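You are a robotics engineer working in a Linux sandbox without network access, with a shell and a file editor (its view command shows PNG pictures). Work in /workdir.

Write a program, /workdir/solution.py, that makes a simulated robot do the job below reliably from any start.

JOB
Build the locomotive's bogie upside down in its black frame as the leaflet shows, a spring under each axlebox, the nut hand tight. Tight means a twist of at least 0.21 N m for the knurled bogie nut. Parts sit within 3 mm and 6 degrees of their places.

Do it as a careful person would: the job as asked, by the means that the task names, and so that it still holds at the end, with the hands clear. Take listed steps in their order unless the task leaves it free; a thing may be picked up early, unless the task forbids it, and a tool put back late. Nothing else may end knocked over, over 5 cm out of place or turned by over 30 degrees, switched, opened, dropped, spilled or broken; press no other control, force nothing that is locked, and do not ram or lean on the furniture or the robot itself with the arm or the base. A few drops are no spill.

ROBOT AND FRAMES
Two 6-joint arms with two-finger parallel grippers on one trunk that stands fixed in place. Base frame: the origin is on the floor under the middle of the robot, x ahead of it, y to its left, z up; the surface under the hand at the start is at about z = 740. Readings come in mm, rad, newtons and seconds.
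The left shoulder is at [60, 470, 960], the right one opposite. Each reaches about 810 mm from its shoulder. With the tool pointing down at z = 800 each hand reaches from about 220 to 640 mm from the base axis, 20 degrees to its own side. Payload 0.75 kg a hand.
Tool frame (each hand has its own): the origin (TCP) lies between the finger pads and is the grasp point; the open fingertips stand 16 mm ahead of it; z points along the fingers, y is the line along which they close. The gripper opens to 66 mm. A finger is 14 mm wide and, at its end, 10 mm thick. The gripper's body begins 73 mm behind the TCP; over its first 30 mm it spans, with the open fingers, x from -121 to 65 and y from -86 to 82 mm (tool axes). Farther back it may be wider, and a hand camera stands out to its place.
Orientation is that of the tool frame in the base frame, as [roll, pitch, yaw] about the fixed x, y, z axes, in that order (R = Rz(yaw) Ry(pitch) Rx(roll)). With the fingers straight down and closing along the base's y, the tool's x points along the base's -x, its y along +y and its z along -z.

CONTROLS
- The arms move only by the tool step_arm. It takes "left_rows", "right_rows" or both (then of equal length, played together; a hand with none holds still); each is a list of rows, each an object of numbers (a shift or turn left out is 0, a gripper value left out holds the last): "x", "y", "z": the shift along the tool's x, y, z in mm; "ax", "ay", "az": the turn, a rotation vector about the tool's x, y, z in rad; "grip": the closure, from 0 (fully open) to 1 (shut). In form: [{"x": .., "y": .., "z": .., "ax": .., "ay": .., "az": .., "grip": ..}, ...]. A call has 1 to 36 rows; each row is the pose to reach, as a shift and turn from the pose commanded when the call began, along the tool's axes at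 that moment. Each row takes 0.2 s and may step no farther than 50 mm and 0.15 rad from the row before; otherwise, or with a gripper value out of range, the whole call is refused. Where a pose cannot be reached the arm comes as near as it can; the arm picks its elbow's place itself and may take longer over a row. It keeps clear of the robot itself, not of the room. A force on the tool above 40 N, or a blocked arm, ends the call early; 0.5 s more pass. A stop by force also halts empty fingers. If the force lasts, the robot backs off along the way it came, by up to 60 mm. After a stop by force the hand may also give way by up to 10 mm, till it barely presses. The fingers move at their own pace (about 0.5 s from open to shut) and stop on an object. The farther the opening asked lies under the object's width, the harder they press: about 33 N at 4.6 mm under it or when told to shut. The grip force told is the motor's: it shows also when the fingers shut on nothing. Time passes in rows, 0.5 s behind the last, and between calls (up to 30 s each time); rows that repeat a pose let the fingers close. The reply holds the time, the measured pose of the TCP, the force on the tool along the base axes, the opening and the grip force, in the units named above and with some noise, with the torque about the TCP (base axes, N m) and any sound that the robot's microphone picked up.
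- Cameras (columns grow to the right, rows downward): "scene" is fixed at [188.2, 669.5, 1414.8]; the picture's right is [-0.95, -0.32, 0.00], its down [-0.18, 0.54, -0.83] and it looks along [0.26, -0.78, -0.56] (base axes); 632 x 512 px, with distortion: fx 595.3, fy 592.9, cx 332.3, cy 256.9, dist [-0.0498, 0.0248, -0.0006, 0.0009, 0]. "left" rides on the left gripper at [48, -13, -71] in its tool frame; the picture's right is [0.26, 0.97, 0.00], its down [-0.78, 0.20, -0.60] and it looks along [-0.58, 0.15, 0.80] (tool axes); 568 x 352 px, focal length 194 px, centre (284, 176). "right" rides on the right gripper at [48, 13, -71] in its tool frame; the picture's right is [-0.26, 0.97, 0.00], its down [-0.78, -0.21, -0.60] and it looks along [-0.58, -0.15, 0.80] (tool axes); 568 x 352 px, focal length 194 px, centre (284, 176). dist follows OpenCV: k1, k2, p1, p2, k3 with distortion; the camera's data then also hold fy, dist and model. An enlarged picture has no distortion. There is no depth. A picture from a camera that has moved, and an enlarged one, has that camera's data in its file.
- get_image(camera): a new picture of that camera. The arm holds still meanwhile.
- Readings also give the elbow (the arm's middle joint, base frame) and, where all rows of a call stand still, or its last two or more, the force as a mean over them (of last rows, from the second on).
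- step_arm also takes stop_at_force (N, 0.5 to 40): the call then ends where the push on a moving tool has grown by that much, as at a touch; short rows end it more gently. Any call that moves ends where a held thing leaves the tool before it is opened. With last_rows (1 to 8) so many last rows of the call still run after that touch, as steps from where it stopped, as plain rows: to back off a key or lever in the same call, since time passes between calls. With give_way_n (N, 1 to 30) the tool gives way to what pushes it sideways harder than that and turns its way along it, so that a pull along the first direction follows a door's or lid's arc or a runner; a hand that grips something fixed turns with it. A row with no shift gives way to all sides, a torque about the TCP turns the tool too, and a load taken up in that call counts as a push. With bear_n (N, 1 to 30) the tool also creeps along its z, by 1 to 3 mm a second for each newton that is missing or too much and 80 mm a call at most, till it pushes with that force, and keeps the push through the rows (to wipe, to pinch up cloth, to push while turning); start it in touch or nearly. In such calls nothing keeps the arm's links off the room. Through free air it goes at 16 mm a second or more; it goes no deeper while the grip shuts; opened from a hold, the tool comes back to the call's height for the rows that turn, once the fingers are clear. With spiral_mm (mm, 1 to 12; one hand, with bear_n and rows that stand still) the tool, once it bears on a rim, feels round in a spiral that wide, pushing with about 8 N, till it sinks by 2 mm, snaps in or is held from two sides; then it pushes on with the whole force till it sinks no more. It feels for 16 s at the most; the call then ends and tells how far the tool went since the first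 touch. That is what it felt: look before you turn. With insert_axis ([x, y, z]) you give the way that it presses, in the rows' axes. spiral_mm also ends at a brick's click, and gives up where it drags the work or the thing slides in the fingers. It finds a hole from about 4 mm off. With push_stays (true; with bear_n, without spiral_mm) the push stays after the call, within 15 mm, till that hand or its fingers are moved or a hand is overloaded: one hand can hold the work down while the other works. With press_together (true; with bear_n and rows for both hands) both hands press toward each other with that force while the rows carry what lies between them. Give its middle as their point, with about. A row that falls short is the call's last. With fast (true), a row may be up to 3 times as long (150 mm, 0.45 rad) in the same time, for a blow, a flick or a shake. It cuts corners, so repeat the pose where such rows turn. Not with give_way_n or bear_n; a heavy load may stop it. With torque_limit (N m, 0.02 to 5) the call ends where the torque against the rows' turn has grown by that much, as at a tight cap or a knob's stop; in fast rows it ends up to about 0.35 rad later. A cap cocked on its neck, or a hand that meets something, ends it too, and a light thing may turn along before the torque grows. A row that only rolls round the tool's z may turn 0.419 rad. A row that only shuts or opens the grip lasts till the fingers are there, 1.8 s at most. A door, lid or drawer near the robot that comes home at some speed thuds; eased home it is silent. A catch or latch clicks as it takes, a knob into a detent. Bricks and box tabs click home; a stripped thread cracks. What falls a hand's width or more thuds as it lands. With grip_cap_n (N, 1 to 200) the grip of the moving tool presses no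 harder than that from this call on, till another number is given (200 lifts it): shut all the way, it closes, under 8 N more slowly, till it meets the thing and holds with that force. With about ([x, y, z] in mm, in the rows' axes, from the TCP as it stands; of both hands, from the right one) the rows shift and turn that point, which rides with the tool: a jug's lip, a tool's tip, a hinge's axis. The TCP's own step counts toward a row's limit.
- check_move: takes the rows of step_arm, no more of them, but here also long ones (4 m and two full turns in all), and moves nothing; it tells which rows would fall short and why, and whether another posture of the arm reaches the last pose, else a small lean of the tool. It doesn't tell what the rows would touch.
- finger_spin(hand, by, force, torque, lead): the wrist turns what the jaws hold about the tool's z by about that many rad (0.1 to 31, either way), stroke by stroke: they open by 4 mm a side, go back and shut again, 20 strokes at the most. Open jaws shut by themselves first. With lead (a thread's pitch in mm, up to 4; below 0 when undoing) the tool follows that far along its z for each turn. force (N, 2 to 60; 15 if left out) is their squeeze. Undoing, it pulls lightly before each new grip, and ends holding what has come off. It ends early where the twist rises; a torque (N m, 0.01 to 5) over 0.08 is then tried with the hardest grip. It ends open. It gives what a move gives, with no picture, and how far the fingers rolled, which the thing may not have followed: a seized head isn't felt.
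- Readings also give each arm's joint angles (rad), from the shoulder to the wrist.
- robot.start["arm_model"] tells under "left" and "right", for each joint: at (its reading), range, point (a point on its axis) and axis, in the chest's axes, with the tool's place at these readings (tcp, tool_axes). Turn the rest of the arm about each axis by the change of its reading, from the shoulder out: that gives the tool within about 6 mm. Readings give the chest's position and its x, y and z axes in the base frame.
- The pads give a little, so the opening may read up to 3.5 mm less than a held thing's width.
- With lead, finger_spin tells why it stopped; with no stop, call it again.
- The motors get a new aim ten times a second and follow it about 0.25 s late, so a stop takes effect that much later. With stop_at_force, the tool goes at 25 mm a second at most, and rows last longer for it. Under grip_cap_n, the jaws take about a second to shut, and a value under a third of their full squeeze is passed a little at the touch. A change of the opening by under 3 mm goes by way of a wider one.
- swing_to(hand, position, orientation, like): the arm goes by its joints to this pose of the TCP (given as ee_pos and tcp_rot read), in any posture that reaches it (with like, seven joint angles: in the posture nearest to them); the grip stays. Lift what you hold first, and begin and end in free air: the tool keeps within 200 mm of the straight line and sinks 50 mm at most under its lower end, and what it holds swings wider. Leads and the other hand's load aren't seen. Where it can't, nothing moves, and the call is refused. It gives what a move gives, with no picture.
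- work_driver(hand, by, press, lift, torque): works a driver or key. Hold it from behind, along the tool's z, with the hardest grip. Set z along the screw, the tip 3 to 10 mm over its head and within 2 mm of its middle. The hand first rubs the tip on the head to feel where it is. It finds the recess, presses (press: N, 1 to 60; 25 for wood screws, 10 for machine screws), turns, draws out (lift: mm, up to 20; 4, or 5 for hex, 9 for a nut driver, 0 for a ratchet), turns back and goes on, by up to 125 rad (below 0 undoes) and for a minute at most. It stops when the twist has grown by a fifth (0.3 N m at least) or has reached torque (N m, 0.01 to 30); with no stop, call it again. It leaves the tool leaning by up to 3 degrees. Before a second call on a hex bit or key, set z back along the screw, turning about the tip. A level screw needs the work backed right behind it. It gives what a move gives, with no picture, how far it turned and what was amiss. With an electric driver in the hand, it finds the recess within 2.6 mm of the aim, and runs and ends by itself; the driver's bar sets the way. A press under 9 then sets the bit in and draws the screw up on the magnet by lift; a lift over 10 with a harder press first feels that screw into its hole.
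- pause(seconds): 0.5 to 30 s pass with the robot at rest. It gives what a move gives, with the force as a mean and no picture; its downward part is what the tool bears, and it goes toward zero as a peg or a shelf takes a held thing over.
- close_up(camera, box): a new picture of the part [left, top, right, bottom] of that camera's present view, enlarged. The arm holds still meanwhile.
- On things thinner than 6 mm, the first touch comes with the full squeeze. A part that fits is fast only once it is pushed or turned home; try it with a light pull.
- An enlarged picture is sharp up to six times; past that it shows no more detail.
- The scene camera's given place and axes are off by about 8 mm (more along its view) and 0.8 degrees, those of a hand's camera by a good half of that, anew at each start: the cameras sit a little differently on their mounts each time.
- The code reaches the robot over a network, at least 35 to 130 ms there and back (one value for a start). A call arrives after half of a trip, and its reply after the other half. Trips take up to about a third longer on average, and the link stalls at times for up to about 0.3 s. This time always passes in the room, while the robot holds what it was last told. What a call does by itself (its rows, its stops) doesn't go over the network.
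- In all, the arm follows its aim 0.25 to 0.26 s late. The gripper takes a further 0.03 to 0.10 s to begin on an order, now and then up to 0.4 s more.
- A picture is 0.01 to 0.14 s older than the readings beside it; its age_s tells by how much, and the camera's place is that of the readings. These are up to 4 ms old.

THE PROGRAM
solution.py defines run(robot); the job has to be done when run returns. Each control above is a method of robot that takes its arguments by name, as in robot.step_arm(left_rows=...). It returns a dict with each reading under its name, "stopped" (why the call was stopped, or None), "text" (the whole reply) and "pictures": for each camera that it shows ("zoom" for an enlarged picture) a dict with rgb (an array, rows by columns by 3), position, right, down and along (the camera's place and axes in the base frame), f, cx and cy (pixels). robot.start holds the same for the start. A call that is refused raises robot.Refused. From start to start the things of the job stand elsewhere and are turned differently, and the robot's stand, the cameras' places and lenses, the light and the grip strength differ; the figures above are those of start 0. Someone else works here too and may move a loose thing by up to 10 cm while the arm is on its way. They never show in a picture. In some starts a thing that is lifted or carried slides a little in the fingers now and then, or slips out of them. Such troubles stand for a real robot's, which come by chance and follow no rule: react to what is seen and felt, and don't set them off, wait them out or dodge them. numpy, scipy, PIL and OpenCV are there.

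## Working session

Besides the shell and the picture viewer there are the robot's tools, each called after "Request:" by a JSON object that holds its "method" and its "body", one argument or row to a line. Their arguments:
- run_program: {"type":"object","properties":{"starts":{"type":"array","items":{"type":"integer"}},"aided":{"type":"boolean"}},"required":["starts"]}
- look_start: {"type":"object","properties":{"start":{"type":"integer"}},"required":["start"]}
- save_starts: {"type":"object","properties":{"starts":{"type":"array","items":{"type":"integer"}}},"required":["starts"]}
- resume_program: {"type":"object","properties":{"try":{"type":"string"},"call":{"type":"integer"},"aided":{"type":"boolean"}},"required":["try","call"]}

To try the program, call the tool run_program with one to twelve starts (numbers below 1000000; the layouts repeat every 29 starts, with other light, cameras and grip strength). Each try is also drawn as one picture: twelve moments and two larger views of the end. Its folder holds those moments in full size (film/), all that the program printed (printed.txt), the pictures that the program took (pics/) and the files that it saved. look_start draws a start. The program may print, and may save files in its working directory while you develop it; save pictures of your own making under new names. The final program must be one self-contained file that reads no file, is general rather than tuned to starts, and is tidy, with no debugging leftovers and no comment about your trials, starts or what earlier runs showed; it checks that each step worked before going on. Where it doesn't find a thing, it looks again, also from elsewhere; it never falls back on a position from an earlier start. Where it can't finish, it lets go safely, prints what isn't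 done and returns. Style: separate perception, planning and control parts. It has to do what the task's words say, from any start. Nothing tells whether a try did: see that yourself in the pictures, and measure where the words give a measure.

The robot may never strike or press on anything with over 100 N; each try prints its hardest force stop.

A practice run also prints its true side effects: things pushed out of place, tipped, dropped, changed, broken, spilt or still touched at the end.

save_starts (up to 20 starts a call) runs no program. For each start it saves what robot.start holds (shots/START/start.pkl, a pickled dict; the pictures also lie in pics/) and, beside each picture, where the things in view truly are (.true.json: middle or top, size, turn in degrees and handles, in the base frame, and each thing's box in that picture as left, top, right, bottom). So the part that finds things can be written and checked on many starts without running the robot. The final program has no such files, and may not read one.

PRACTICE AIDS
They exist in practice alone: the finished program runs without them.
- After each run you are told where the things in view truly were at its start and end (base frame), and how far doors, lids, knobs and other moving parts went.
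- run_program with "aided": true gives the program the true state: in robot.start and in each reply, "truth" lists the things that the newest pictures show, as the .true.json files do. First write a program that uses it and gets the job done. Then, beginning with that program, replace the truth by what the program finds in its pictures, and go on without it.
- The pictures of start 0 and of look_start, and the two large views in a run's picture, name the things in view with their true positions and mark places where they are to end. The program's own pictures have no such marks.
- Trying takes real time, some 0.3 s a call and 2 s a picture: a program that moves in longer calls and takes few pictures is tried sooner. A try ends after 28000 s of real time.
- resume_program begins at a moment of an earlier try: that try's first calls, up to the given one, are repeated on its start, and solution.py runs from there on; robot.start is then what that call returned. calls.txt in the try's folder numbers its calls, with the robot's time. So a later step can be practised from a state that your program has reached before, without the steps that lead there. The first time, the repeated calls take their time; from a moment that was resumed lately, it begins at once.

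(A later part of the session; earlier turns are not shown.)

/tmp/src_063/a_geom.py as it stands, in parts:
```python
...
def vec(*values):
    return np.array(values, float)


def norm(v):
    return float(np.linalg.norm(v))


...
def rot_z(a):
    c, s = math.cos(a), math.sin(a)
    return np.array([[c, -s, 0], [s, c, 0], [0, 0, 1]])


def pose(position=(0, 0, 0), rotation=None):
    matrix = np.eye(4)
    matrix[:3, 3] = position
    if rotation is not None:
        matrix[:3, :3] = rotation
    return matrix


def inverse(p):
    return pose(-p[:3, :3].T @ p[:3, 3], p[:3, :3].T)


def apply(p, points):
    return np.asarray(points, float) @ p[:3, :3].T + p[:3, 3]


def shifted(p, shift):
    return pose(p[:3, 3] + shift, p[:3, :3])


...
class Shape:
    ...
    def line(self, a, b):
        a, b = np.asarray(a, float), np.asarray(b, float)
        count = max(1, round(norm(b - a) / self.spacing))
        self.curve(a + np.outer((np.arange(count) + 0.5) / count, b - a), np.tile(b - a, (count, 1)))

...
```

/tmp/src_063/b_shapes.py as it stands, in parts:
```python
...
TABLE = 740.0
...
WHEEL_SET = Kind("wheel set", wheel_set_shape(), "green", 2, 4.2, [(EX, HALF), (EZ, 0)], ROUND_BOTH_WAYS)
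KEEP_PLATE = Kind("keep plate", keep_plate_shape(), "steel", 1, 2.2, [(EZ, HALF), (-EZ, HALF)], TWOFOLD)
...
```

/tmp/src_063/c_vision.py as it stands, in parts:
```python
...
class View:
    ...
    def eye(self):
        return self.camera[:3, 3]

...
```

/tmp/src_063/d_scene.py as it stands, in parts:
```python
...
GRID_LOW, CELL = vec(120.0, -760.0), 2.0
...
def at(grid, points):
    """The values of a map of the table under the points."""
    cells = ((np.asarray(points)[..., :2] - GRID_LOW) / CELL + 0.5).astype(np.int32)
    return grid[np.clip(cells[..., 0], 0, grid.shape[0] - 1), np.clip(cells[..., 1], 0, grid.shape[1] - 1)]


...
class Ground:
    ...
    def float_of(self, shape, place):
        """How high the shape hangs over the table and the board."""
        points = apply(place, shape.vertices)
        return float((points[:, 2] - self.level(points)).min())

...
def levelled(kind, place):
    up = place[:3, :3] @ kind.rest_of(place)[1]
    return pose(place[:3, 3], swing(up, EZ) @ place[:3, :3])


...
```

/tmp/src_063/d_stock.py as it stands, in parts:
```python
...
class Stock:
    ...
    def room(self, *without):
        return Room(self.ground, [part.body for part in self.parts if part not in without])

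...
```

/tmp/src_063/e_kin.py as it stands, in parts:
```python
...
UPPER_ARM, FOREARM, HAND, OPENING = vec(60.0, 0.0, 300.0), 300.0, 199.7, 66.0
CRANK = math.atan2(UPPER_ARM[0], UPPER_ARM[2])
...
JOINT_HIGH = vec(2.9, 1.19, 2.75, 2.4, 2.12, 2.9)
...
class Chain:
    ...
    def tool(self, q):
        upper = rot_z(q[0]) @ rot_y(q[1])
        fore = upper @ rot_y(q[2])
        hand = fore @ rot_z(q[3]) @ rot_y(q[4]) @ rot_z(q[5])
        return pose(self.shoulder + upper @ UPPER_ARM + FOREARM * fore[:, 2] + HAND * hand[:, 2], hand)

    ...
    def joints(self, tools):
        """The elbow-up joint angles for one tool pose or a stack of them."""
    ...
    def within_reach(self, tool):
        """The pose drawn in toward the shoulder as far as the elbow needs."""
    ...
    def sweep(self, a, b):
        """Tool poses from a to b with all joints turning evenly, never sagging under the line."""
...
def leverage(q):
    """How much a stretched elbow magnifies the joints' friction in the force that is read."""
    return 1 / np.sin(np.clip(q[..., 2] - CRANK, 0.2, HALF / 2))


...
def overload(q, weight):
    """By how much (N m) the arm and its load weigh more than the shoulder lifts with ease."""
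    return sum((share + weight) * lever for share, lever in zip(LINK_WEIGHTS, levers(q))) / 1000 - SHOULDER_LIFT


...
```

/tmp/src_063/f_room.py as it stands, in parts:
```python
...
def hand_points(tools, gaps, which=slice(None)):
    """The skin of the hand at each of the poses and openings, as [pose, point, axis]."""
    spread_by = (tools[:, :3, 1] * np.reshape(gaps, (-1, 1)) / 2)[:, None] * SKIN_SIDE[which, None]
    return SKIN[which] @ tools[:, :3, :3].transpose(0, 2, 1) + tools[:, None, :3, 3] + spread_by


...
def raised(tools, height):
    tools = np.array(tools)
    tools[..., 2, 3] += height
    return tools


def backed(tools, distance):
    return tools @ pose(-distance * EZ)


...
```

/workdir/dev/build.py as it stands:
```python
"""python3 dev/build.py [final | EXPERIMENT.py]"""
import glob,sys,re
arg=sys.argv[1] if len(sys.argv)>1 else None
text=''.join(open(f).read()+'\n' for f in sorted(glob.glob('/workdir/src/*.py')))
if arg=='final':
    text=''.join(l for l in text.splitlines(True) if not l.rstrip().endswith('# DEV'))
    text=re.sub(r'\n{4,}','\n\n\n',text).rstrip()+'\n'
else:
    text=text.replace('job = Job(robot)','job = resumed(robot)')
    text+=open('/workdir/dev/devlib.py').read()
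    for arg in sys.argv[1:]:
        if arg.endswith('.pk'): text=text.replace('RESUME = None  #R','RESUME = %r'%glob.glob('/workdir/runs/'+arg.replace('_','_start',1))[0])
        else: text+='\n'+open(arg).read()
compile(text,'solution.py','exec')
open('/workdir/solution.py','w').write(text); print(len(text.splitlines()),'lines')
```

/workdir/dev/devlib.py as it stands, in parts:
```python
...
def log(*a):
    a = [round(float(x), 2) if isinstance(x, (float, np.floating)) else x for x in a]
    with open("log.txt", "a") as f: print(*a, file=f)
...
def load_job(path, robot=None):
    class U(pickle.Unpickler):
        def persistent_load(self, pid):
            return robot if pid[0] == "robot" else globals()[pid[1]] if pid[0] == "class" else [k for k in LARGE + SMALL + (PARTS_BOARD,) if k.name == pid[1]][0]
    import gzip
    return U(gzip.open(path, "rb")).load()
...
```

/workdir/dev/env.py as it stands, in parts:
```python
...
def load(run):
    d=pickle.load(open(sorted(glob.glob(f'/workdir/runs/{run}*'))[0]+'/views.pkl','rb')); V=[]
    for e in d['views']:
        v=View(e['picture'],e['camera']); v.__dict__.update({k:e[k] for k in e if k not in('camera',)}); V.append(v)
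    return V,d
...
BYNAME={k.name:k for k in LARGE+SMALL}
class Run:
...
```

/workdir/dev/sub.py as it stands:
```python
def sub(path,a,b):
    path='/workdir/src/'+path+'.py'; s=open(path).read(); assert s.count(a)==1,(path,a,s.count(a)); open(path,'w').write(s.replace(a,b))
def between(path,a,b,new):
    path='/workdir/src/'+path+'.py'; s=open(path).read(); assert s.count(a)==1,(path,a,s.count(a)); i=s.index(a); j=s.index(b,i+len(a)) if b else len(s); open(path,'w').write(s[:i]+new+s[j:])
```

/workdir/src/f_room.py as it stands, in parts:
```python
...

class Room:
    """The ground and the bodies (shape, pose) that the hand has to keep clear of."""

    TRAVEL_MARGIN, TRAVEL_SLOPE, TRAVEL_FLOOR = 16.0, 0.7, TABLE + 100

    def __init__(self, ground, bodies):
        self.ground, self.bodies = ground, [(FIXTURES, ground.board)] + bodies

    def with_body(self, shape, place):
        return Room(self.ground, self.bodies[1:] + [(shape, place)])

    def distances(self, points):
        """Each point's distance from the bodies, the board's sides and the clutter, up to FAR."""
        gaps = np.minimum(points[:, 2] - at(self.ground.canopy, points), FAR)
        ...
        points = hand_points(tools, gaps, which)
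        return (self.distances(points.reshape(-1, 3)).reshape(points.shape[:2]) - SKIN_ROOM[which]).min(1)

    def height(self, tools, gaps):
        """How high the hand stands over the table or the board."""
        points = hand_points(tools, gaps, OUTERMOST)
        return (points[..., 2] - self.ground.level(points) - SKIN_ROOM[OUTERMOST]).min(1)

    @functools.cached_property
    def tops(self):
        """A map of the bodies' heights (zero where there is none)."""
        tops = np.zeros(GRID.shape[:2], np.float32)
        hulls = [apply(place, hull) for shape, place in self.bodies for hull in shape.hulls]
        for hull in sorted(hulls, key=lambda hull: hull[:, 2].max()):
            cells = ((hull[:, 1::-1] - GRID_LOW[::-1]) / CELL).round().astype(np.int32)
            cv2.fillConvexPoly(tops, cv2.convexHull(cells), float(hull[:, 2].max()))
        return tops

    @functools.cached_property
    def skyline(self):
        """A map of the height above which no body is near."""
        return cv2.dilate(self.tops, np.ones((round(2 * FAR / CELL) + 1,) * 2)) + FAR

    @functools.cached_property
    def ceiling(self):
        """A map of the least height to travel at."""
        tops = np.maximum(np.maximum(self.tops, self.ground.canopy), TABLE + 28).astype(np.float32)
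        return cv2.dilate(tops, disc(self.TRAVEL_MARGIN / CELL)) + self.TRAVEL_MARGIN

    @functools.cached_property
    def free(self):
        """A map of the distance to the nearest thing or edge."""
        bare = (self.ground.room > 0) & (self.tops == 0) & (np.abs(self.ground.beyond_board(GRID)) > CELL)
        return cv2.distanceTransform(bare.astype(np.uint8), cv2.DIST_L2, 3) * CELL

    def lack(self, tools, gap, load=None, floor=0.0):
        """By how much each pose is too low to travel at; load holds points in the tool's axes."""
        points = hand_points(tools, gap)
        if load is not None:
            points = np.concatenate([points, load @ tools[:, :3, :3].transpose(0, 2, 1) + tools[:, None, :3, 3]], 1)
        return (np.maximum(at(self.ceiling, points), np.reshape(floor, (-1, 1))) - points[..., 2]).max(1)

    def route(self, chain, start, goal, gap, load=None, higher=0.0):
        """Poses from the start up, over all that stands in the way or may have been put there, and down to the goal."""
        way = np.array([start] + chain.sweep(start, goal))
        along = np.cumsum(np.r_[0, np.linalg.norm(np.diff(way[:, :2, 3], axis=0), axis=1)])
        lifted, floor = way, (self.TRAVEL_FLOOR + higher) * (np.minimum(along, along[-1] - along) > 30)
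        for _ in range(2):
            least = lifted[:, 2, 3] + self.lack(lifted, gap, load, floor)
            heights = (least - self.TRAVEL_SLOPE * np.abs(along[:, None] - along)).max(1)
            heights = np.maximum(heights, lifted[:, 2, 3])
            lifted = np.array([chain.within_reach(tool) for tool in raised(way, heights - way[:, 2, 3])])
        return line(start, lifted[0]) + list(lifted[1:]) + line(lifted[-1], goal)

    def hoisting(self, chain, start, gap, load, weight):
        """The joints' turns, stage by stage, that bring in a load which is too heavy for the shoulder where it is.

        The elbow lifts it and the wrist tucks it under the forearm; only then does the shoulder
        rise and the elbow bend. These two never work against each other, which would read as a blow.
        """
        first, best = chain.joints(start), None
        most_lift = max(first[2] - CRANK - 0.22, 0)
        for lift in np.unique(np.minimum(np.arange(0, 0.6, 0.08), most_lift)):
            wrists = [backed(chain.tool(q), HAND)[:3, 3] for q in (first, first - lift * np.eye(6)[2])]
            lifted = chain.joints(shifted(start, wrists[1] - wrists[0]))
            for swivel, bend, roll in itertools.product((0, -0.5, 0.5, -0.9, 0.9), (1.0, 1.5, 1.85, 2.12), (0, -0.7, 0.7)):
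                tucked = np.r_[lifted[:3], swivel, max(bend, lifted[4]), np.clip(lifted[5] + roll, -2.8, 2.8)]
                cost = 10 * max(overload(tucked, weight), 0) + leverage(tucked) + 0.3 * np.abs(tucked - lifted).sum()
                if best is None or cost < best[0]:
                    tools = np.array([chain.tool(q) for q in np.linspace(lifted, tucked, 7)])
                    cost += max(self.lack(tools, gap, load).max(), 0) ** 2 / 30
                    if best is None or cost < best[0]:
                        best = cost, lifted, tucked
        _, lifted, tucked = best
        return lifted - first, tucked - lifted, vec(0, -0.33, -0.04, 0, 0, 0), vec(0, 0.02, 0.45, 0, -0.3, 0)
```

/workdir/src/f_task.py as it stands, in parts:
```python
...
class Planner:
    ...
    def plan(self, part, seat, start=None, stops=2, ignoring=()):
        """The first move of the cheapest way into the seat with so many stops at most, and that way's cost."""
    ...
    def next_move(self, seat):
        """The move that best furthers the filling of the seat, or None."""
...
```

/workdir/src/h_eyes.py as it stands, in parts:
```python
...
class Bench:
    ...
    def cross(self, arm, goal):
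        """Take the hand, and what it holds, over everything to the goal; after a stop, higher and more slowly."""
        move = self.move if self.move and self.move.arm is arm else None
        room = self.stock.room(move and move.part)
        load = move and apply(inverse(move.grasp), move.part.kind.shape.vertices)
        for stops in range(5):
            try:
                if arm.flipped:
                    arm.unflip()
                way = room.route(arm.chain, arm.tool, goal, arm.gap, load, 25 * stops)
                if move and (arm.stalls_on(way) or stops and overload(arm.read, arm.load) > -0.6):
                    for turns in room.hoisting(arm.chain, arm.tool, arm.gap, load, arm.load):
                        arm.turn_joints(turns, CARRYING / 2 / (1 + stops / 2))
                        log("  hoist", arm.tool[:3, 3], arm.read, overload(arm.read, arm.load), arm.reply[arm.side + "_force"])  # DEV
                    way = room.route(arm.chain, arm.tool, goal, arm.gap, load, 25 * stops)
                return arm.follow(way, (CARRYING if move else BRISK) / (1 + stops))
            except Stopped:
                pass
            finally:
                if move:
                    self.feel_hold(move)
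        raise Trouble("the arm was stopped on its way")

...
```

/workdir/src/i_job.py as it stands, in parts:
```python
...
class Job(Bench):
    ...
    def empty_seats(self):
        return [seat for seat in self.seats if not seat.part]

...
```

```bash
cd /workdir; cp -r src /tmp/src_064; cat > /tmp/e.py <<'E'
exec(open('dev/sub.py').read())
between('f_room','    def lack(self',None,'''    @functools.cached_property
    def inland(self):
        """A map of the distance from the table's near edge."""
        return np.cumsum(np.maximum.accumulate(self.ground.open, 0), 0) * CELL

    def lack(self, tools, gap, load=None, floor=0.0):
        """By how much each pose is too low to travel at."""
        points = hand_points(tools, gap)
        if load:
            points = np.concatenate([points, load.points @ tools[:, :3, :3].transpose(0, 2, 1) + tools[:, None, :3, 3]], 1)
        return (np.maximum(at(self.ceiling, points), np.reshape(floor, (-1, 1))) - points[..., 2]).max(1)

    def drop_risk(self, tools, load):
        """How easily the load would get off the table, if it fell from each pose."""
        rolls_off = (load.kind is WHEEL_SET) * (1 - (tools[:, 0, :3] @ load.pose[:3, 2]) ** 2)
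        return np.exp((50 - at(self.inland, (tools @ load.pose)[:, :3, 3])) / (40 + 200 * rolls_off))

    def rolled(self, chain, way, load):
        """The way with the hand rolled after its start and back before its end, so that the load is safest on it."""
        def variant(first, last):
            before, after = (np.arange(0, roll, math.copysign(0.08, roll)) for roll in (first, last))
            poses = np.concatenate([way[:1].repeat(len(before), 0), way, way[-1:].repeat(len(after), 0)])
            return poses @ np.array([pose(rotation=rot_z(roll)) for roll in np.r_[before, np.linspace(first, last, len(way)), after[::-1]]])

        def cost(tools):
            steps = np.linalg.norm(np.diff(tools[:, :2, 3], axis=0), axis=1)
            return (self.drop_risk(tools[1:], load) + 0.05) @ (steps + 3) + 1000 * (np.abs(chain.joints(tools)[:, 5]) > JOINT_HIGH[5]).sum()

        return min(itertools.starmap(variant, itertools.product(0.3 * np.arange(-5, 6), repeat=2)), key=cost)

    def route(self, chain, start, goal, gap, load=None, higher=0.0):
        """Poses from the start up, over all that stands in the way or may have been put there, and down to the goal."""
        way = np.array([start] + chain.sweep(start, goal))
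        if load and load.kind is WHEEL_SET:
            way = self.rolled(chain, way, load)
        along = np.cumsum(np.r_[0, np.linalg.norm(np.diff(way[:, :2, 3], axis=0), axis=1)])
        lifted, floor = way, (self.TRAVEL_FLOOR + higher) * (np.minimum(along, along[-1] - along) > 30)
        for _ in range(2):
            least = lifted[:, 2, 3] + self.lack(lifted, gap, load, floor)
            heights = (least - self.TRAVEL_SLOPE * np.abs(along[:, None] - along)).max(1)
            heights = np.maximum(heights, lifted[:, 2, 3])
            lifted = np.array([chain.within_reach(tool) for tool in raised(way, heights - way[:, 2, 3])])
        return line(start, lifted[0]) + list(lifted[1:]) + line(lifted[-1], goal)

    def hoisting(self, chain, start, gap, load):
        """The joints' turns, stage by stage, that bring in a load which is too heavy for the shoulder where it is.

        The elbow lifts it and the wrist tucks it under the forearm, while the waist keeps it over the table; only then
        do the shoulder and the elbow fold, by turns. If these two worked against each other, that would read as a blow.
        """
        first, options = chain.joints(start), []
        most_lift = max(first[2] - CRANK - 0.22, 0)
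        for lift in np.unique(np.minimum(np.arange(0, 0.6, 0.08), most_lift)):
            wrists = [backed(chain.tool(q), HAND)[:3, 3] for q in (first, first - lift * np.eye(6)[2])]
            lifted = chain.joints(shifted(start, wrists[1] - wrists[0]))
            for waist, swivel, bend, roll in itertools.product((1, 0.7, 0.4, 0.1), (0, -0.5, 0.5, -0.9, 0.9), (1.0, 1.5, 1.85, 2.12),
                                                               (0, -0.7, 0.7, -1.4, 1.4)):
                tucked = np.r_[waist * lifted[0], lifted[1:3], swivel, max(bend, lifted[4]), np.clip(lifted[5] + roll, -2.8, 2.8)]
                cost = 10 * max(overload(tucked, load.kind.weight), 0) + leverage(tucked) + 0.3 * np.abs(tucked - lifted).sum()
                options.append((cost, lifted, tucked))
        least = np.inf
        for cost, lifted, tucked in sorted(options, key=lambda option: option[0]):
            if cost < least:
                tools = np.array([chain.tool(q) for q in np.linspace(lifted, tucked, 7)])
                cost += 5 * self.drop_risk(tools, load).mean()
                cost += max(self.lack(tools, gap, load).max(), 0) ** 2 / 30 if cost < least else 0
                if cost < least:
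                    least, stages = cost, [lifted - first, tucked - lifted]
        return stages + 2 * [vec(0, -0.165, -0.03, 0, 0, 0), vec(0, 0.015, 0.235, 0, -0.15, 0)]
''')
sub('f_room','''class Room:
''','''class Load:
    """A part in the hand: its pose and its corners, in the tool's axes."""

    def __init__(self, kind, grasp):
        self.kind, self.pose = kind, inverse(grasp)
        self.points = apply(self.pose, kind.shape.vertices)


class Room:
''')
sub('h_eyes','''load = move and apply(inverse(move.grasp), move.part.kind.shape.vertices)''','''load = move and Load(move.part.kind, move.grasp)''')
sub('h_eyes','''room.hoisting(arm.chain, arm.tool, arm.gap, load, arm.load)''','''room.hoisting(arm.chain, arm.tool, arm.gap, load)''')
E
python3 /tmp/e.py; grep -n "\.lack(\|\.route(\|\.hoisting(" src/*.py dev/x_hoist.py | cut -c1-150; cat dev/x_hoist.py; cat > /tmp/a.py <<'E'
exec(open('/workdir/dev/t_plan.py').read().split("if __name__")[0])
R=Run('064_82'); j=load_job(R.d+'/job_0506.pk'); S=j.stock; P=j.planner
seat=j.empty_seats()[0]; m=P.next_move(seat); print(m.start[:3,3],m.goal[:3,3],m.cost)
arm=m.arm; room=S.room(m.part); load=Load(WHEEL_SET,m.grasp)
t=raised(m.pick,12); q=arm.chain.joints(t)
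def show(q):
    T=arm.chain.tool(q); W=T@inverse(m.grasp); a=W[:3,2]
    print(T[:3,3].round(),'heading %.0f tilt %.0f'%(np.degrees(np.arctan(a[1]/a[0])),np.degrees(np.arcsin(a[2]))),'low %.0f'%apply(T,load.points)[:,2].min(),q.round(2),'ov %.1f'%overload(q,WHEEL_SET.weight),'risk %.2f'%room.drop_risk(T[None],load)[0],'lack %.0f'%room.lack(T[None],13,load)[0])
show(q); t0=time.time(); H=room.hoisting(arm.chain,t,13,load); print(time.time()-t0)
for turns in H:
    for k in range(2): q=q+turns/2; show(q)
    print()
t0=time.time(); way=room.route(arm.chain,arm.chain.tool(q),raised(m.goal@m.grasp,75),13,load); print(time.time()-t0)
for T in way[::4]: show(arm.chain.joints(T))
E
python3 /tmp/a.py
```

```text
src/f_room.py:189:            least = lifted[:, 2, 3] + self.lack(lifted, gap, load, floor)
src/f_room.py:216:                cost += max(self.lack(tools, gap, load).max(), 0) ** 2 / 30 if cost < least else 0
src/h_eyes.py:114:                way = room.route(arm.chain, arm.tool, goal, arm.gap, load, 25 * stops)
src/h_eyes.py:116:                    for turns in room.hoisting(arm.chain, arm.tool, arm.gap, load):
src/h_eyes.py:119:                    way = room.route(arm.chain, arm.tool, goal, arm.gap, load, 25 * stops)
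src/h_eyes.py:157:        costs += np.where(room.lack(tools, arm.gap) < 0, 0, np.inf)
def run(robot):
    job = resumed(robot)
    seat = job.empty_seats()[0]
    for _ in range(5):
        if seat.part: break
        try: job.work_on(seat)
        except Trouble as t:
            log("TROUBLE", t); job.recover()
    job.withdraw()
[547.19  18.79 791.37] [ 467.2  -283.89  789.67] 3.592046916852743
[546.  15. 807.] heading 0 tilt -1 low 764 [0.67 1.01 0.99 0.81 0.56 0.21] ov 1.6 risk 0.01 lack 45
0.4905068874359131
[555.  24. 842.] heading 1 tilt -1 low 798 [0.67 1.01 0.87 0.7  0.66 0.34] ov 1.8 risk 0.01 lack 11
[563.  28. 876.] heading 0 tilt -1 low 832 [0.67 1.01 0.75 0.6  0.75 0.47] ov 1.9 risk 0.01 lack -24

[ 560. -165.  842.] heading 19 tilt -20 low 786 [0.37 1.01 0.75 0.55 1.43 0.12] ov 1.0 risk 0.09 lack -2
[ 504. -359.  886.] heading 48 tilt -39 low 821 [ 0.07  1.01  0.75  0.5   2.12 -0.23] ov 0.0 risk 0.46 lack -9

[ 511. -358.  926.] heading 45 tilt -35 low 862 [ 0.07  0.93  0.73  0.5   2.12 -0.23] ov -0.0 risk 0.41 lack -53
[ 515. -358.  966.] heading 43 tilt -31 low 904 [ 0.07  0.84  0.72  0.5   2.12 -0.23] ov -0.2 risk 0.38 lack -106

[ 508. -355.  933.] heading 42 tilt -33 low 870 [ 0.07  0.85  0.84  0.5   2.04 -0.23] ov -0.3 risk 0.40 lack -64
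[ 497. -352.  900.] heading 41 tilt -36 low 836 [ 0.07  0.86  0.95  0.5   1.97 -0.23] ov -0.4 risk 0.44 lack -21

[ 503. -352.  940.] heading 39 tilt -32 low 877 [ 0.07  0.78  0.94  0.5   1.97 -0.23] ov -0.5 risk 0.39 lack -71
[ 506. -352.  980.] heading 37 tilt -27 low 920 [ 0.07  0.69  0.92  0.5   1.97 -0.23] ov -0.7 risk 0.35 lack -114

[ 497. -350.  946.] heading 36 tilt -30 low 884 [ 0.07  0.7   1.04  0.5   1.9  -0.23] ov -0.8 risk 0.38 lack -77
[ 484. -349.  913.] heading 35 tilt -33 low 849 [ 0.07  0.71  1.16  0.5   1.82 -0.23] ov -0.9 risk 0.43 lack -34

0.06541681289672852
[ 484. -349.  913.] heading 35 tilt -33 low 849 [ 0.07  0.71  1.16  0.5   1.82 -0.23] ov -0.9 risk 0.43 lack -34
[ 478. -334.  903.] heading 17 tilt -35 low 838 [ 0.16  0.6   1.29  0.34  1.63 -0.01] ov -1.3 risk 0.36 lack -25
[ 474. -324.  896.] heading 3 tilt -29 low 834 [0.26 0.5  1.43 0.18 1.42 0.21] ov -1.6 risk 0.26 lack -21
[ 472. -313.  897.] heading -4 tilt -18 low 840 [0.35 0.4  1.57 0.02 1.21 0.41] ov -2.0 risk 0.14 lack -28
[ 469. -296.  884.] heading -6 tilt -5 low 835 [ 0.45  0.33  1.74 -0.13  0.95  0.62] ov -2.4 risk 0.07 lack -27
```

```bash
cd /workdir; cat > /tmp/e.py <<'E'
exec(open('dev/sub.py').read())
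sub('f_room','''+ leverage(tucked) + 0.3 * np.abs(tucked - lifted).sum()''','''+ leverage(tucked) + np.abs(tucked - lifted) @ self.TUCKING_COST''')
sub('f_room','''np.linspace(lifted, tucked, 7)])''','''np.linspace(lifted, tucked, 17)])''')
sub('f_room','''max(self.lack(tools, gap, load).max(), 0) ** 2 / 30 if''','''max(self.lack(tools, gap, load, TABLE + 60).max(), 0) ** 2 / 30 if''')
sub('f_room','''    TRAVEL_MARGIN, TRAVEL_SLOPE, TRAVEL_FLOOR = 16.0, 0.7, TABLE + 100
''','''    TRAVEL_MARGIN, TRAVEL_SLOPE, TRAVEL_FLOOR = 16.0, 0.7, TABLE + 100
    TUCKING_COST = vec(1.5, 0, 0, 0.3, 0.3, 0.15)
''')
E
python3 /tmp/e.py; cat > dev/t_hoist.py <<'E'
exec(open('/workdir/dev/t_plan.py').read().split("if __name__")[0])
import os
if not os.path.exists('/tmp/wheelmoves.pk'):
    out=[]
    for d in sorted(_g.glob('/workdir/runs/06[234]_start*')):
        L=open(d+'/log.txt').read().split('\n')
        cps=[f for f in sorted(_g.glob(d+'/job_*.pk')) if f[-4].isdigit()]
        for f in cps[8:11]:
            j=load_job(f); S=j.stock; seat=j.empty_seats()[0]
            for k in range(2):
                m=j.planner.next_move(seat)
                if not m or m.part.kind not in (WHEEL_SET,KEEP_PLATE): break
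                g=copy.copy(S.ground); room=Room(g,S.room(m.part).bodies[1:]); 
                out.append((d[-11:],m.arm.side,m.arm.chain,m.part.kind.name,m.grasp,m.pick,m.goal@m.grasp,bool(m.seat),m.width,f,[(p.kind.name,p.pose) for p in S.parts if p is not m.part]))
                if m.seat: break
                m.part.pose=levelled(m.part.kind,m.goal); m.part.pose=raised(m.part.pose,-S.ground.float_of(*m.part.body))
    pickle.dump(out,open('/tmp/wheelmoves.pk','wb'))
T=[]
for name,side,chain,kind,grasp,pick,put,seat,width,f,bodies in pickle.load(open('/tmp/wheelmoves.pk','rb'))[::int(os.environ.get('STEP',1))]:
    kind=BYNAME[kind]; room=Room(load_job(f).stock.ground,[(BYNAME[k].shape,p) for k,p in bodies]); load=Load(kind,grasp)
    start,goal=raised(pick,12),chain.within_reach(raised(put,75 if seat else 25))
    way=room.route(chain,start,goal,width,load); path=chain.joints(np.array([start]+way)); note=''
    if np.maximum(-np.diff(path[:,1]),0)@(overload(path[1:],kind.weight)>0.15)>0.01:
        q=chain.joints(start); tools=[]; t0=time.time(); H=room.hoisting(chain,start,width,load); t0=time.time()-t0
        for k,turns in enumerate(H):
            seg=[chain.tool(p) for p in np.linspace(q,q+turns,13)[1:]]; q=q+turns; tools+=seg
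            if k==1: note='HOIST lift %.2f tuck %s ov %.1f lack %.0f low %.0f %.1fs'%(-H[0][2],turns.round(1)[[0,3,4,5]],overload(q,kind.weight),room.lack(np.array(seg),width,load).max(),min(apply(t,load.points)[:,2].min() for t in seg),t0)
        note+=' lack2 %.0f'%room.lack(np.array(tools[24:]),width,load).max()
        way=tools+room.route(chain,tools[-1],goal,width,load)
    way=np.array(way); st=np.linalg.norm(np.diff(way[:,:3,3],axis=0),axis=1); r=room.drop_risk(way[1:],load)
    qq=chain.joints(way); T.append((kind.name,bool(note),r@st/100,(r@st)/st.sum()))
    if note or os.environ.get('ALL'): print(name[-2:],side[0],kind.name[:2],pick[:2,3].round(),put[:2,3].round(),'len %.0f risk %.2f max %.2f xmin %.0f zmax %.0f roll %.1f'%(st.sum(),r@st/st.sum(),r.max(),way[:,0,3].min(),way[:,2,3].max(),np.abs(np.diff(qq[:,5])).sum()),note)
for k in ('wheel set','keep plate'):
  for h in (0,1):
    x=[t[2:] for t in T if t[0]==k and t[1]==h]; print(k,h,len(x),np.mean(x,0) if x else '')
E
time python3 dev/t_hoist.py
```

```text
  drag? parts board [15.  0.  0.] 0 12.87
  drag? parts board [12.99  7.5   0.  ] 0 8.63
  drag? parts board [ 7.5  12.99  0.  ] 0 5.99
  drag? parts board [ 0. 15.  0.] 0 4.69
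  drag? parts board [ -0. -15.   0.] 0 9.38
  drag? parts board [25.11 14.5   0.  ] 0 15.76
  drag? parts board [14.5  25.11  0.  ] 0 6.17
  drag? parts board [ 0. 29.  0.] 0 4.26
  drag? parts board [-7.5  12.99  0.  ] 1 4.86
  drag? parts board [-12.99   7.5    0.  ] 1 4.75
  drag? parts board [-15.   0.   0.] 1 4.93
  drag? parts board [-12.99  -7.5    0.  ] 1 5.58
  drag? parts board [ -7.5  -12.99   0.  ] 1 7.1
  drag? parts board [-14.5   25.11   0.  ] 1 4.51
  drag? parts board [-25.11  14.5    0.  ] 1 4.24
  drag? parts board [-29.   0.   0.] 1 4.58
  drag? parts board [-25.11 -14.5    0.  ] 1 5.16
  drag? parts board [-14.5  -25.11   0.  ] 1 7.7
  drag? parts board [15.  0.  0.] 0 inf
  drag? parts board [12.99  7.5   0.  ] 0 inf
  drag? parts board [ 7.5  12.99  0.  ] 0 inf
  drag? parts board [ 0. 15.  0.] 0 inf
  drag? parts board [-7.5  12.99  0.  ] 0 inf
  drag? parts board [-12.99   7.5    0.  ] 0 10.72
  drag? parts board [-15.   0.   0.] 0 8.11
  drag? parts board [-12.99  -7.5    0.  ] 0 7.42
  drag? parts board [ -7.5  -12.99   0.  ] 0 7.61
  drag? parts board [ -0. -15.   0.] 0 9.05
  drag? parts board [25.11 14.5   0.  ] 0 inf
  drag? parts board [14.5  25.11  0.  ] 0 inf
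  drag? parts board [ 0. 29.  0.] 0 inf
  drag? parts board [-14.5   25.11   0.  ] 0 8.08
  drag? parts board [-25.11  14.5    0.  ] 0 7.5
  drag? parts board [-29.   0.   0.] 0 7.74
  drag? parts board [-25.11 -14.5    0.  ] 0 7.02
  drag? parts board [-14.5  -25.11   0.  ] 0 6.67
58 r wh [494.  64.] [ 441. -317.] len 880 risk 0.23 max 0.54 xmin 441 zmax 1028 roll 4.2 HOIST lift 0.24 tuck [-0.7  0.4  1.5 -1.4] ov -0.0 lack -9 low 801 1.1s lack2 -58
58 r wh [367.  46.] [ 557. -346.] len 850 risk 0.12 max 0.32 xmin 368 zmax 1040 roll 2.2 HOIST lift 0.16 tuck [ 0.  -0.9  0.8  0. ] ov -0.1 lack -16 low 800 0.3s lack2 -106
59 r wh [415.  45.] [ 567. -250.] len 830 risk 0.13 max 0.21 xmin 417 zmax 1040 roll 0.8 HOIST lift 0.24 tuck [ 0.  -1.2  1.   0. ] ov -0.2 lack -17 low 801 0.5s lack2 -114
59 r wh [415.  45.] [ 519. -358.] len 862 risk 0.13 max 0.21 xmin 417 zmax 1040 roll 0.8 HOIST lift 0.24 tuck [ 0.  -1.2  1.   0. ] ov -0.2 lack -18 low 802 0.6s lack2 -82
60 r wh [503.  36.] [ 577. -264.] len 809 risk 0.15 max 0.39 xmin 490 zmax 1007 roll 3.1 HOIST lift 0.16 tuck [-0.6 -0.   1.2 -0.7] ov 0.1 lack 3 low 797 0.8s lack2 -25
60 r wh [415.  31.] [ 459. -239.] len 744 risk 0.41 max 0.72 xmin 416 zmax 1053 roll 4.2 HOIST lift 0.16 tuck [ 0.  -0.9  1.   1.4] ov -0.1 lack -14 low 798 0.5s lack2 -109
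62 r wh [367.  46.] [ 363. -278.] len 774 risk 0.16 max 0.64 xmin 363 zmax 1040 roll 1.3 HOIST lift 0.16 tuck [ 0.  -0.9  0.8  0. ] ov -0.1 lack -16 low 800 0.3s lack2 -106
62 r wh [367.  46.] [ 448. -364.] len 828 risk 0.13 max 0.34 xmin 368 zmax 1039 roll 1.6 HOIST lift 0.16 tuck [ 0.  -0.9  0.8  0. ] ov -0.1 lack -16 low 800 0.3s lack2 -102
63 r wh [495. -43.] [ 461. -380.] len 746 risk 0.04 max 0.08 xmin 436 zmax 1023 roll 0.3 HOIST lift 0.24 tuck [ 0.  -0.6  0.9  0. ] ov -0.2 lack -15 low 821 0.3s lack2 -104
63 l wh [547. 134.] [366.   2.] len 798 risk 0.56 max 1.56 xmin 366 zmax 989 roll 0.8 HOIST lift 0.24 tuck [ 0.  -0.4  0.8  0. ] ov -0.1 lack -19 low 803 0.5s lack2 -51
64 r wh [495.  58.] [ 422. -257.] len 825 risk 0.06 max 0.60 xmin 421 zmax 1015 roll 3.2 HOIST lift 0.40 tuck [ 0.  -0.9  1.4  0. ] ov 0.1 lack -21 low 805 1.1s lack2 -86
66 r wh [543.  56.] [ 454. -355.] len 961 risk 0.08 max 0.64 xmin 454 zmax 1058 roll 2.5 HOIST lift 0.40 tuck [ 0.  -1.2  1.4  0. ] ov 0.4 lack -32 low 818 1.2s lack2 -125
67 r wh [550. -12.] [ 628. -453.] len 864 risk 0.18 max 0.41 xmin 509 zmax 1006 roll 2.8 HOIST lift 0.16 tuck [-0.5 -0.   1.1 -0.7] ov 0.3 lack 2 low 803 0.7s lack2 -23
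67 l wh [633. 211.] [463.  18.] len 872 risk 0.46 max 1.46 xmin 456 zmax 1002 roll 1.9 HOIST lift 0.32 tuck [ 0.  -0.4  0.9  0. ] ov 0.2 lack -29 low 813 0.9s lack2 -55
67 r wh [461.  14.] [ 510. -406.] len 878 risk 0.26 max 0.71 xmin 463 zmax 1043 roll 2.9 HOIST lift 0.24 tuck [-0.3 -0.6  1.  -1.4] ov -0.1 lack -25 low 809 0.9s lack2 -114
67 r ke [ 578. -104.] [ 570. -402.] len 769 risk 0.03 max 0.04 xmin 533 zmax 963 roll 3.2 HOIST lift 0.16 tuck [ 0.   0.   0.3 -0.7] ov 0.0 lack -24 low 808 0.5s lack2 -31
68 r wh [546.  60.] [ 467. -331.] len 944 risk 0.08 max 0.62 xmin 467 zmax 1056 roll 2.4 HOIST lift 0.40 tuck [ 0.  -1.2  1.4  0. ] ov 0.5 lack -33 low 817 1.3s lack2 -121
68 l wh [600. 222.] [414.  50.] len 777 risk 0.28 max 0.48 xmin 414 zmax 1003 roll 0.6 HOIST lift 0.24 tuck [ 0.  -0.3  0.7  0. ] ov -0.1 lack -3 low 809 0.6s lack2 -58
68 r wh [414.  46.] [ 585. -361.] len 880 risk 0.07 max 0.37 xmin 415 zmax 1049 roll 3.0 HOIST lift 0.16 tuck [-0.3 -0.8  1.1 -0.7] ov -0.2 lack -18 low 802 0.4s lack2 -71
69 r wh [547.  60.] [ 471. -231.] len 902 risk 0.06 max 0.19 xmin 471 zmax 1058 roll 0.9 HOIST lift 0.40 tuck [ 0.  -1.2  1.3  0. ] ov 0.5 lack -35 low 819 1.3s lack2 -97
69 r wh [415.  30.] [ 523. -339.] len 799 risk 0.16 max 0.31 xmin 416 zmax 1053 roll 1.1 HOIST lift 0.16 tuck [ 0. -1.  1.  0.] ov -0.2 lack -18 low 802 0.4s lack2 -81
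70 l wh [648. 324.] [366.  32.] len 1073 risk 0.24 max 1.93 xmin 366 zmax 1050 roll 1.6 HOIST lift 0.48 tuck [ 0.   0.   0.9 -0.7] ov -0.1 lack 0 low 875 1.5s lack2 -28
71 l wh [658. 238.] [493. -14.] len 1027 risk 0.53 max 1.41 xmin 452 zmax 1012 roll 2.4 HOIST lift 0.40 tuck [ 0.  -0.3  1.1 -0.7] ov -0.1 lack -41 low 825 1.0s lack2 -74
71 r wh [493. -18.] [ 604. -341.] len 1066 risk 0.26 max 0.79 xmin 496 zmax 1061 roll 2.6 HOIST lift 0.32 tuck [-0.5 -0.7  0.9  1.4] ov -0.1 lack -52 low 839 1.1s lack2 -115
71 l wh [642.  69.] [494. -13.] len 933 risk 0.61 max 0.93 xmin 468 zmax 1009 roll 3.2 HOIST lift 0.32 tuck [ 0.2 -0.4  1.3  0.7] ov 0.5 lack -1 low 800 1.1s lack2 -58
71 r wh [493. -18.] [ 509. -412.] len 1021 risk 0.28 max 0.79 xmin 496 zmax 1061 roll 2.6 HOIST lift 0.32 tuck [-0.5 -0.7  0.9  1.4] ov -0.1 lack -23 low 839 1.0s lack2 -97
73 l wh [596.  65.] [463. -14.] len 953 risk 0.60 max 0.92 xmin 426 zmax 994 roll 4.5 HOIST lift 0.32 tuck [0.  0.2 1.2 1.4] ov 0.1 lack 2 low 800 1.1s lack2 -54
73 r wh [464. -19.] [ 578. -237.] len 894 risk 0.22 max 0.70 xmin 466 zmax 973 roll 3.0 HOIST lift 0.24 tuck [-0.4 -0.4  0.8 -1.4] ov -0.1 lack 2 low 805 0.9s lack2 -51
73 l wh [636. 201.] [458.  -9.] len 937 risk 0.41 max 0.78 xmin 443 zmax 1015 roll 7.2 HOIST lift 0.40 tuck [ 0.  -0.3  1.   1.4] ov -0.1 lack -32 low 840 1.2s lack2 -85
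73 r wh [463. -17.] [ 460. -230.] len 860 risk 0.23 max 0.78 xmin 460 zmax 1054 roll 3.0 HOIST lift 0.16 tuck [-0.3 -0.8  1.  -1.4] ov -0.2 lack 1 low 799 0.6s lack2 -89
75 r wh [496.  13.] [ 335. -448.] len 945 risk 0.13 max 0.66 xmin 335 zmax 1052 roll 3.4 HOIST lift 0.24 tuck [ 0.  -1.1  1.3  0. ] ov -0.3 lack -6 low 801 0.5s lack2 -124
76 l wh [640. 194.] [414.  50.] len 878 risk 0.37 max 0.68 xmin 414 zmax 1019 roll 1.6 HOIST lift 0.32 tuck [ 0.  -0.3  1.2  0.7] ov -0.2 lack -5 low 814 0.9s lack2 -82
76 r wh [415.  45.] [ 542. -386.] len 892 risk 0.12 max 0.21 xmin 417 zmax 1040 roll 0.8 HOIST lift 0.24 tuck [ 0.  -1.2  1.   0. ] ov -0.2 lack -17 low 801 0.5s lack2 -114
77 r wh [399.  -1.] [ 333. -203.] len 736 risk 0.19 max 0.87 xmin 333 zmax 1058 roll 3.1 HOIST lift 0.16 tuck [ 0.  -0.9  0.9  0.7] ov -0.3 lack -15 low 805 0.4s lack2 -85
72 r wh [383.  30.] [ 362. -216.] len 977 risk 0.18 max 0.98 xmin 362 zmax 1060 roll 2.2 HOIST lift 0.24 tuck [-0.3 -0.9  0.7  0. ] ov -0.1 lack -3 low 823 0.6s lack2 -74
74 l wh [584. 134.] [362.  39.] len 950 risk 0.38 max 3.08 xmin 362 zmax 1040 roll 6.9 HOIST lift 0.32 tuck [0.  0.4 1.  1.4] ov -0.2 lack -10 low 814 0.8s lack2 -100
74 l wh [617. 252.] [397.   2.] len 931 risk 0.26 max 0.78 xmin 397 zmax 1034 roll 3.1 HOIST lift 0.40 tuck [ 0.  -0.4  0.8 -0.7] ov -0.1 lack -39 low 846 1.0s lack2 -87
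78 r wh [542.  57.] [ 511. -392.] len 976 risk 0.09 max 0.51 xmin 501 zmax 1060 roll 3.1 HOIST lift 0.40 tuck [ 0.  -1.2  1.3  0. ] ov 0.5 lack -35 low 819 1.2s lack2 -125
78 r wh [415.  30.] [ 397. -425.] len 868 risk 0.18 max 0.79 xmin 397 zmax 1053 roll 1.8 HOIST lift 0.16 tuck [ 0. -1.  1.  0.] ov -0.2 lack -18 low 802 0.3s lack2 -128
79 r wh [495.  61.] [ 458. -325.] len 848 risk 0.25 max 0.46 xmin 442 zmax 997 roll 2.6 HOIST lift 0.32 tuck [-0.5  0.   1.4 -0.7] ov 0.0 lack -14 low 798 1.1s lack2 -50
80 l wh [614. 163.] [447.   2.] len 872 risk 0.50 max 0.85 xmin 447 zmax 1044 roll 2.8 HOIST lift 0.24 tuck [ 0.3 -0.8  0.9 -1.4] ov 0.1 lack -4 low 813 1.0s lack2 -23
80 r wh [446.  -2.] [ 603. -293.] len 1116 risk 0.41 max 0.83 xmin 449 zmax 1077 roll 4.0 HOIST lift 0.32 tuck [-0.5 -0.9  0.8  0.4] ov -0.0 lack -41 low 840 1.0s lack2 -126
81 r wh [415.  45.] [ 479. -242.] len 875 risk 0.17 max 0.55 xmin 417 zmax 1089 roll 1.8 HOIST lift 0.40 tuck [ 0.  -1.1  1.1  0. ] ov -0.3 lack -13 low 849 0.8s lack2 -162
81 l wh [546.  73.] [414.  48.] len 969 risk 0.05 max 0.34 xmin 414 zmax 1052 roll 0.5 HOIST lift 0.24 tuck [0.  0.8 0.9 0. ] ov -0.0 lack -19 low 823 0.3s lack2 -80
81 r wh [415.  45.] [ 587. -290.] len 863 risk 0.13 max 0.33 xmin 417 zmax 1040 roll 1.7 HOIST lift 0.24 tuck [ 0.  -1.2  1.   0. ] ov -0.2 lack -17 low 801 0.5s lack2 -81
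82 r wh [546.  15.] [ 466. -284.] len 822 risk 0.25 max 0.44 xmin 465 zmax 1027 roll 1.9 HOIST lift 0.24 tuck [-0.6  0.3  1.4 -0.7] ov 0.1 lack -19 low 807 1.0s lack2 -74
83 r wh [494.   9.] [ 345. -344.] len 889 risk 0.03 max 0.66 xmin 345 zmax 1056 roll 1.7 HOIST lift 0.24 tuck [ 0.  -1.2  1.1  0. ] ov -0.0 lack -8 low 805 0.3s lack2 -134
84 r wh [505.  61.] [ 403. -314.] len 905 risk 0.25 max 0.68 xmin 403 zmax 1027 roll 3.7 HOIST lift 0.24 tuck [-0.7  0.4  1.5 -1.4] ov 0.1 lack -14 low 803 1.0s lack2 -57
84 r wh [383.  30.] [ 518. -345.] len 812 risk 0.12 max 0.41 xmin 384 zmax 1039 roll 2.1 HOIST lift 0.16 tuck [ 0.  -0.9  0.8  0. ] ov -0.2 lack -16 low 800 0.4s lack2 -108
85 r wh [495. -18.] [ 455. -322.] len 899 risk 0.29 max 0.64 xmin 455 zmax 1085 roll 2.4 HOIST lift 0.32 tuck [-0.3 -0.8  0.9  1.4] ov 0.0 lack 1 low 846 0.9s lack2 -131
85 r wh [592. -42.] [ 498. -434.] len 841 risk 0.32 max 0.56 xmin 498 zmax 1027 roll 1.0 HOIST lift 0.24 tuck [-0.5  0.2  1.3  0. ] ov 0.2 lack -9 low 807 1.0s lack2 -31
86 r wh [546.  53.] [ 465. -267.] len 910 risk 0.11 max 0.61 xmin 464 zmax 1058 roll 3.6 HOIST lift 0.40 tuck [ 0.  -1.2  1.4  0. ] ov 0.4 lack -34 low 818 1.2s lack2 -100
86 l wh [578. 269.] [415.  35.] len 799 risk 0.15 max 0.27 xmin 415 zmax 977 roll 0.6 HOIST lift 0.24 tuck [ 0.  -0.3  0.5  0. ] ov -0.1 lack -24 low 808 0.4s lack2 -37
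86 r wh [415.  30.] [ 356. -316.] len 790 risk 0.29 max 0.96 xmin 356 zmax 1053 roll 3.2 HOIST lift 0.16 tuck [ 0. -1.  1.  0.] ov -0.2 lack -18 low 802 0.3s lack2 -88
wheel set 0 32 [0.6  0.17]
wheel set 1 53 [2.09 0.23]
keep plate 0 28 [0.08 0.03]
keep plate 1 1 [0.21 0.03]
real	1m42.904s
user	1m45.666s
sys	0m8.577s
```

```bash
cd /workdir; cat > /tmp/h.py <<'E'
import glob,re,numpy as np
rows=[]
for d in sorted(glob.glob('/workdir/runs/06[234]_start*')):
    L=[l for l in open(d+'/log.txt') if l.startswith('  hoist') or l.startswith('PLAN')]
    i=0
    while i<len(L):
        if L[i].startswith('PLAN'): plan=L[i]; i+=1; continue
        g=L[i:i+4]
        if len(g)==4 and all(x.startswith('  hoist') for x in g):
            v=[[float(x) for x in re.findall(r'-?\d+\.?\d*(?:e-?\d+)?',l)] for l in g]
            rows.append((v[1][9],v[2][4]-v[1][4],d[-2:],plan.split()[3],np.round(v[1][:3]),np.round(v[1][3:9],2),np.round(v[1][10:],0),np.round(v[2][10:],0))); i+=4
        else: i+=1
rows.sort(key=lambda r:-r[0]); print(len(rows))
for r in rows[:14]+rows[-3:]: print('%.2f %.2f'%r[:2],*r[2:])
E
python3 /tmp/h.py
```

```text
65
2.22 0.00 72 right [538.  69. 874.] [0.76 1.12 0.52 0.41 0.87 0.62] [-2. -1. -1.] [ 7.  5. -4.]
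1.70 0.00 84 right [483.  62. 865.] [0.78 1.03 0.66 0.5  1.06 0.43] [ 1.  1. -0.] [-6. -7. -4.]
1.21 0.00 70 left [650. 327. 903.] [-0.31  1.04  0.42  0.23  1.63  0.13] [-15.   4.  -7.] [-2.  0. -5.]
1.02 0.00 75 right [468. -21. 868.] [ 0.79  0.91  0.78  0.12  1.28 -2.42] [ 4.  4. -0.] [-2. -3. -4.]
0.44 -0.29 72 right [ 499. -229.  935.] [ 0.78  1.1   0.51 -0.93  2.16  0.66] [ 20.  20. -10.] [17. 18. -0.]
0.42 -0.30 68 right [ 496. -226.  934.] [ 0.77  1.08  0.53 -0.86  2.14  0.7 ] [ 3.  3. -8.] [20. 21.  1.]
0.42 -0.31 69 right [ 493. -224.  939.] [ 0.8   1.07  0.53 -0.91  2.13  0.78] [ 6.  6. -6.] [ 3.  4. -7.]
0.38 -0.32 86 right [315. -46. 953.] [0.78 1.03 0.57 0.88 2.1  0.8 ] [-17. -16.  -5.] [ -2.  -2. -10.]
0.37 -0.31 75 right [290. -28. 952.] [0.83 1.06 0.53 0.87 2.15 2.18] [12. 14. -7.] [  0.   1. -10.]
0.36 -0.30 67 right [ 395. -106.  918.] [ 0.56  1.08  0.62  0.88  2.12 -2.01] [  8.   5. -10.] [ 7.  6. -8.]
0.36 -0.31 80 left [398. 110. 927.] [-0.57  1.07  0.6  -0.87  2.12 -1.25] [ 19. -12.  -8.] [ 4. -4. -9.]
0.32 -0.30 71 left [393. 104. 941.] [-0.53  1.03  0.58 -0.97  2.13  1.76] [ 4. -4. -5.] [ 7. -4. -7.]
0.29 -0.30 78 right [307. -48. 936.] [0.76 1.03 0.65 0.99 2.1  1.31] [-12. -12.  -5.] [ 7.  7. -8.]
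0.21 -0.31 61 right [285. -38. 941.] [0.81 1.02 0.64 0.93 2.15 1.47] [ 3.  4. -9.] [ 8.  8. -6.]
-0.35 -0.31 71 right [ 426. -175.  899.] [ 0.86  0.81  1.   -0.47  1.81 -0.95] [14. 17. -8.] [10. 11. -4.]
-0.38 -0.33 59 right [ 353. -100.  895.] [ 1.05  0.83  0.98 -0.43  1.89 -0.56] [ 7. 12. -9.] [ 4.  9. -8.]
-0.38 -0.33 59 right [ 336. -104.  872.] [ 0.88  0.84  0.97  0.08  1.9  -0.89] [  4.   6. -10.] [  4.   3. -10.]
```

```bash
cd /workdir; python3 dev/build.py 064_start82/job_0506.pk dev/x_hoist.py
```

```text
Traceback (most recent call last):
  File "/workdir/dev/build.py", line 12, in <module>
    if arg.endswith('.pk'): text=text.replace('RESUME = None  #R','RESUME = %r'%glob.glob('/workdir/runs/'+arg.replace('_','_start',1))[0])
                                                                                ~~~~~~~~~~~~~~~~~~~~~~~~~~~~~~~~~~~~~~~~~~~~~~~~~~~~~~~^^^
IndexError: list index out of range
```

Request:
{"method": "resume_program", "body": {
  "try": "064_start82",
  "call": 506
}}

```text
start 82: the program crashed; ended at 768 s after 0 calls; force stops 0; side effects: none; picture: runs/065_start82/film.png
truly, at the start (base frame, mm): bogie frame middle [457.0, -347.0, 779.0], turned 84.0 degrees; bogie spring middle [377.0, 172.0, 757.0], turned 12.0 degrees; bronze axlebox middle [475.0, 211.0, 751.0], turned 172.0 degrees; bogie spring middle [321.0, 87.0, 747.0], turned 175.0 degrees; bronze axlebox middle [395.0, -204.0, 749.0], turned 108.0 degrees; bogie spring middle [342.0, -179.0, 747.0], turned -13.0 degrees; bronze axlebox middle [327.0, -47.0, 749.0], turned -33.0 degrees; bogie spring middle [428.0, 137.0, 757.0], turned 7.0 degrees; bronze axlebox middle [516.0, -164.0, 761.0], turned 18.0 degrees; wheel set middle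 [588.0, 159.0, 784.0], turned 92.0 degrees; wheel set middle [545.0, 14.0, 791.0], turned -90.0 degrees; keep plate middle [525.0, -100.0, 764.0], turned 0.0 degrees; thick washer middle [387.0, -95.0, 760.0], turned -90.0 degrees; knurled bogie nut middle [332.0, 32.0, 749.0], turned 36.0 degrees; bogie parts board middle [487.0, -5.0, 766.0], turned -90.0 degrees; bogie leaflet middle [779.0, -178.0, 873.0], turned -82.0 degrees
truly, at the end (base frame, mm): bogie frame middle [457.0, -347.0, 779.0], turned 84.0 degrees; bogie spring middle [481.0, -411.0, 761.0], turned -94.0 degrees; bronze axlebox middle [481.0, -411.0, 779.0], turned 83.0 degrees; bogie spring middle [494.0, -291.0, 761.0], turned -148.0 degrees; bronze axlebox middle [434.0, -285.0, 779.0], turned -96.0 degrees; bogie spring middle [433.0, -284.0, 761.0], turned 55.0 degrees; bronze axlebox middle [494.0, -291.0, 795.0], turned 84.0 degrees; bogie spring middle [421.0, -404.0, 761.0], turned 32.0 degrees; bronze axlebox middle [421.0, -404.0, 779.0], turned 84.0 degrees; wheel set middle [588.0, 165.0, 784.0], turned 93.0 degrees; wheel set middle [545.0, 14.0, 791.0], turned -90.0 degrees; keep plate middle [525.0, -100.0, 764.0], turned 0.0 degrees; thick washer middle [387.0, -95.0, 760.0], turned -90.0 degrees; knurled bogie nut middle [332.0, 32.0, 749.0], turned 36.0 degrees; green t-shirt middle [507.0, -659.0, 773.0]; pivot pin middle [510.0, 480.0, 761.0], turned -90.0 degrees
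Traceback (most recent call last):
  File "solution.py", line 3385, in run
    job = resumed(robot)
  File "solution.py", line 3495, in resumed
    else: job = Job(spy)
                ~~~^^^^^
  File "solution.py", line 2894, in __init__
    super().__init__(robot)
    ~~~~~~~~~~~~~~~~^^^^^^^
  File "solution.py", line 2622, in __init__
    self.left, self.right = Arm(robot, "left"), Arm(robot, "right")
                            ~~~^^^^^^^^^^^^^^^
  File "solution.py", line 2359, in __init__
    self.nominal_mount = inverse(self.aim) @ camera_pose(start["pictures"][side])
                                                         ~~~~~~~~~~~~~~~~~^^^^^^
KeyError: 'left'
```

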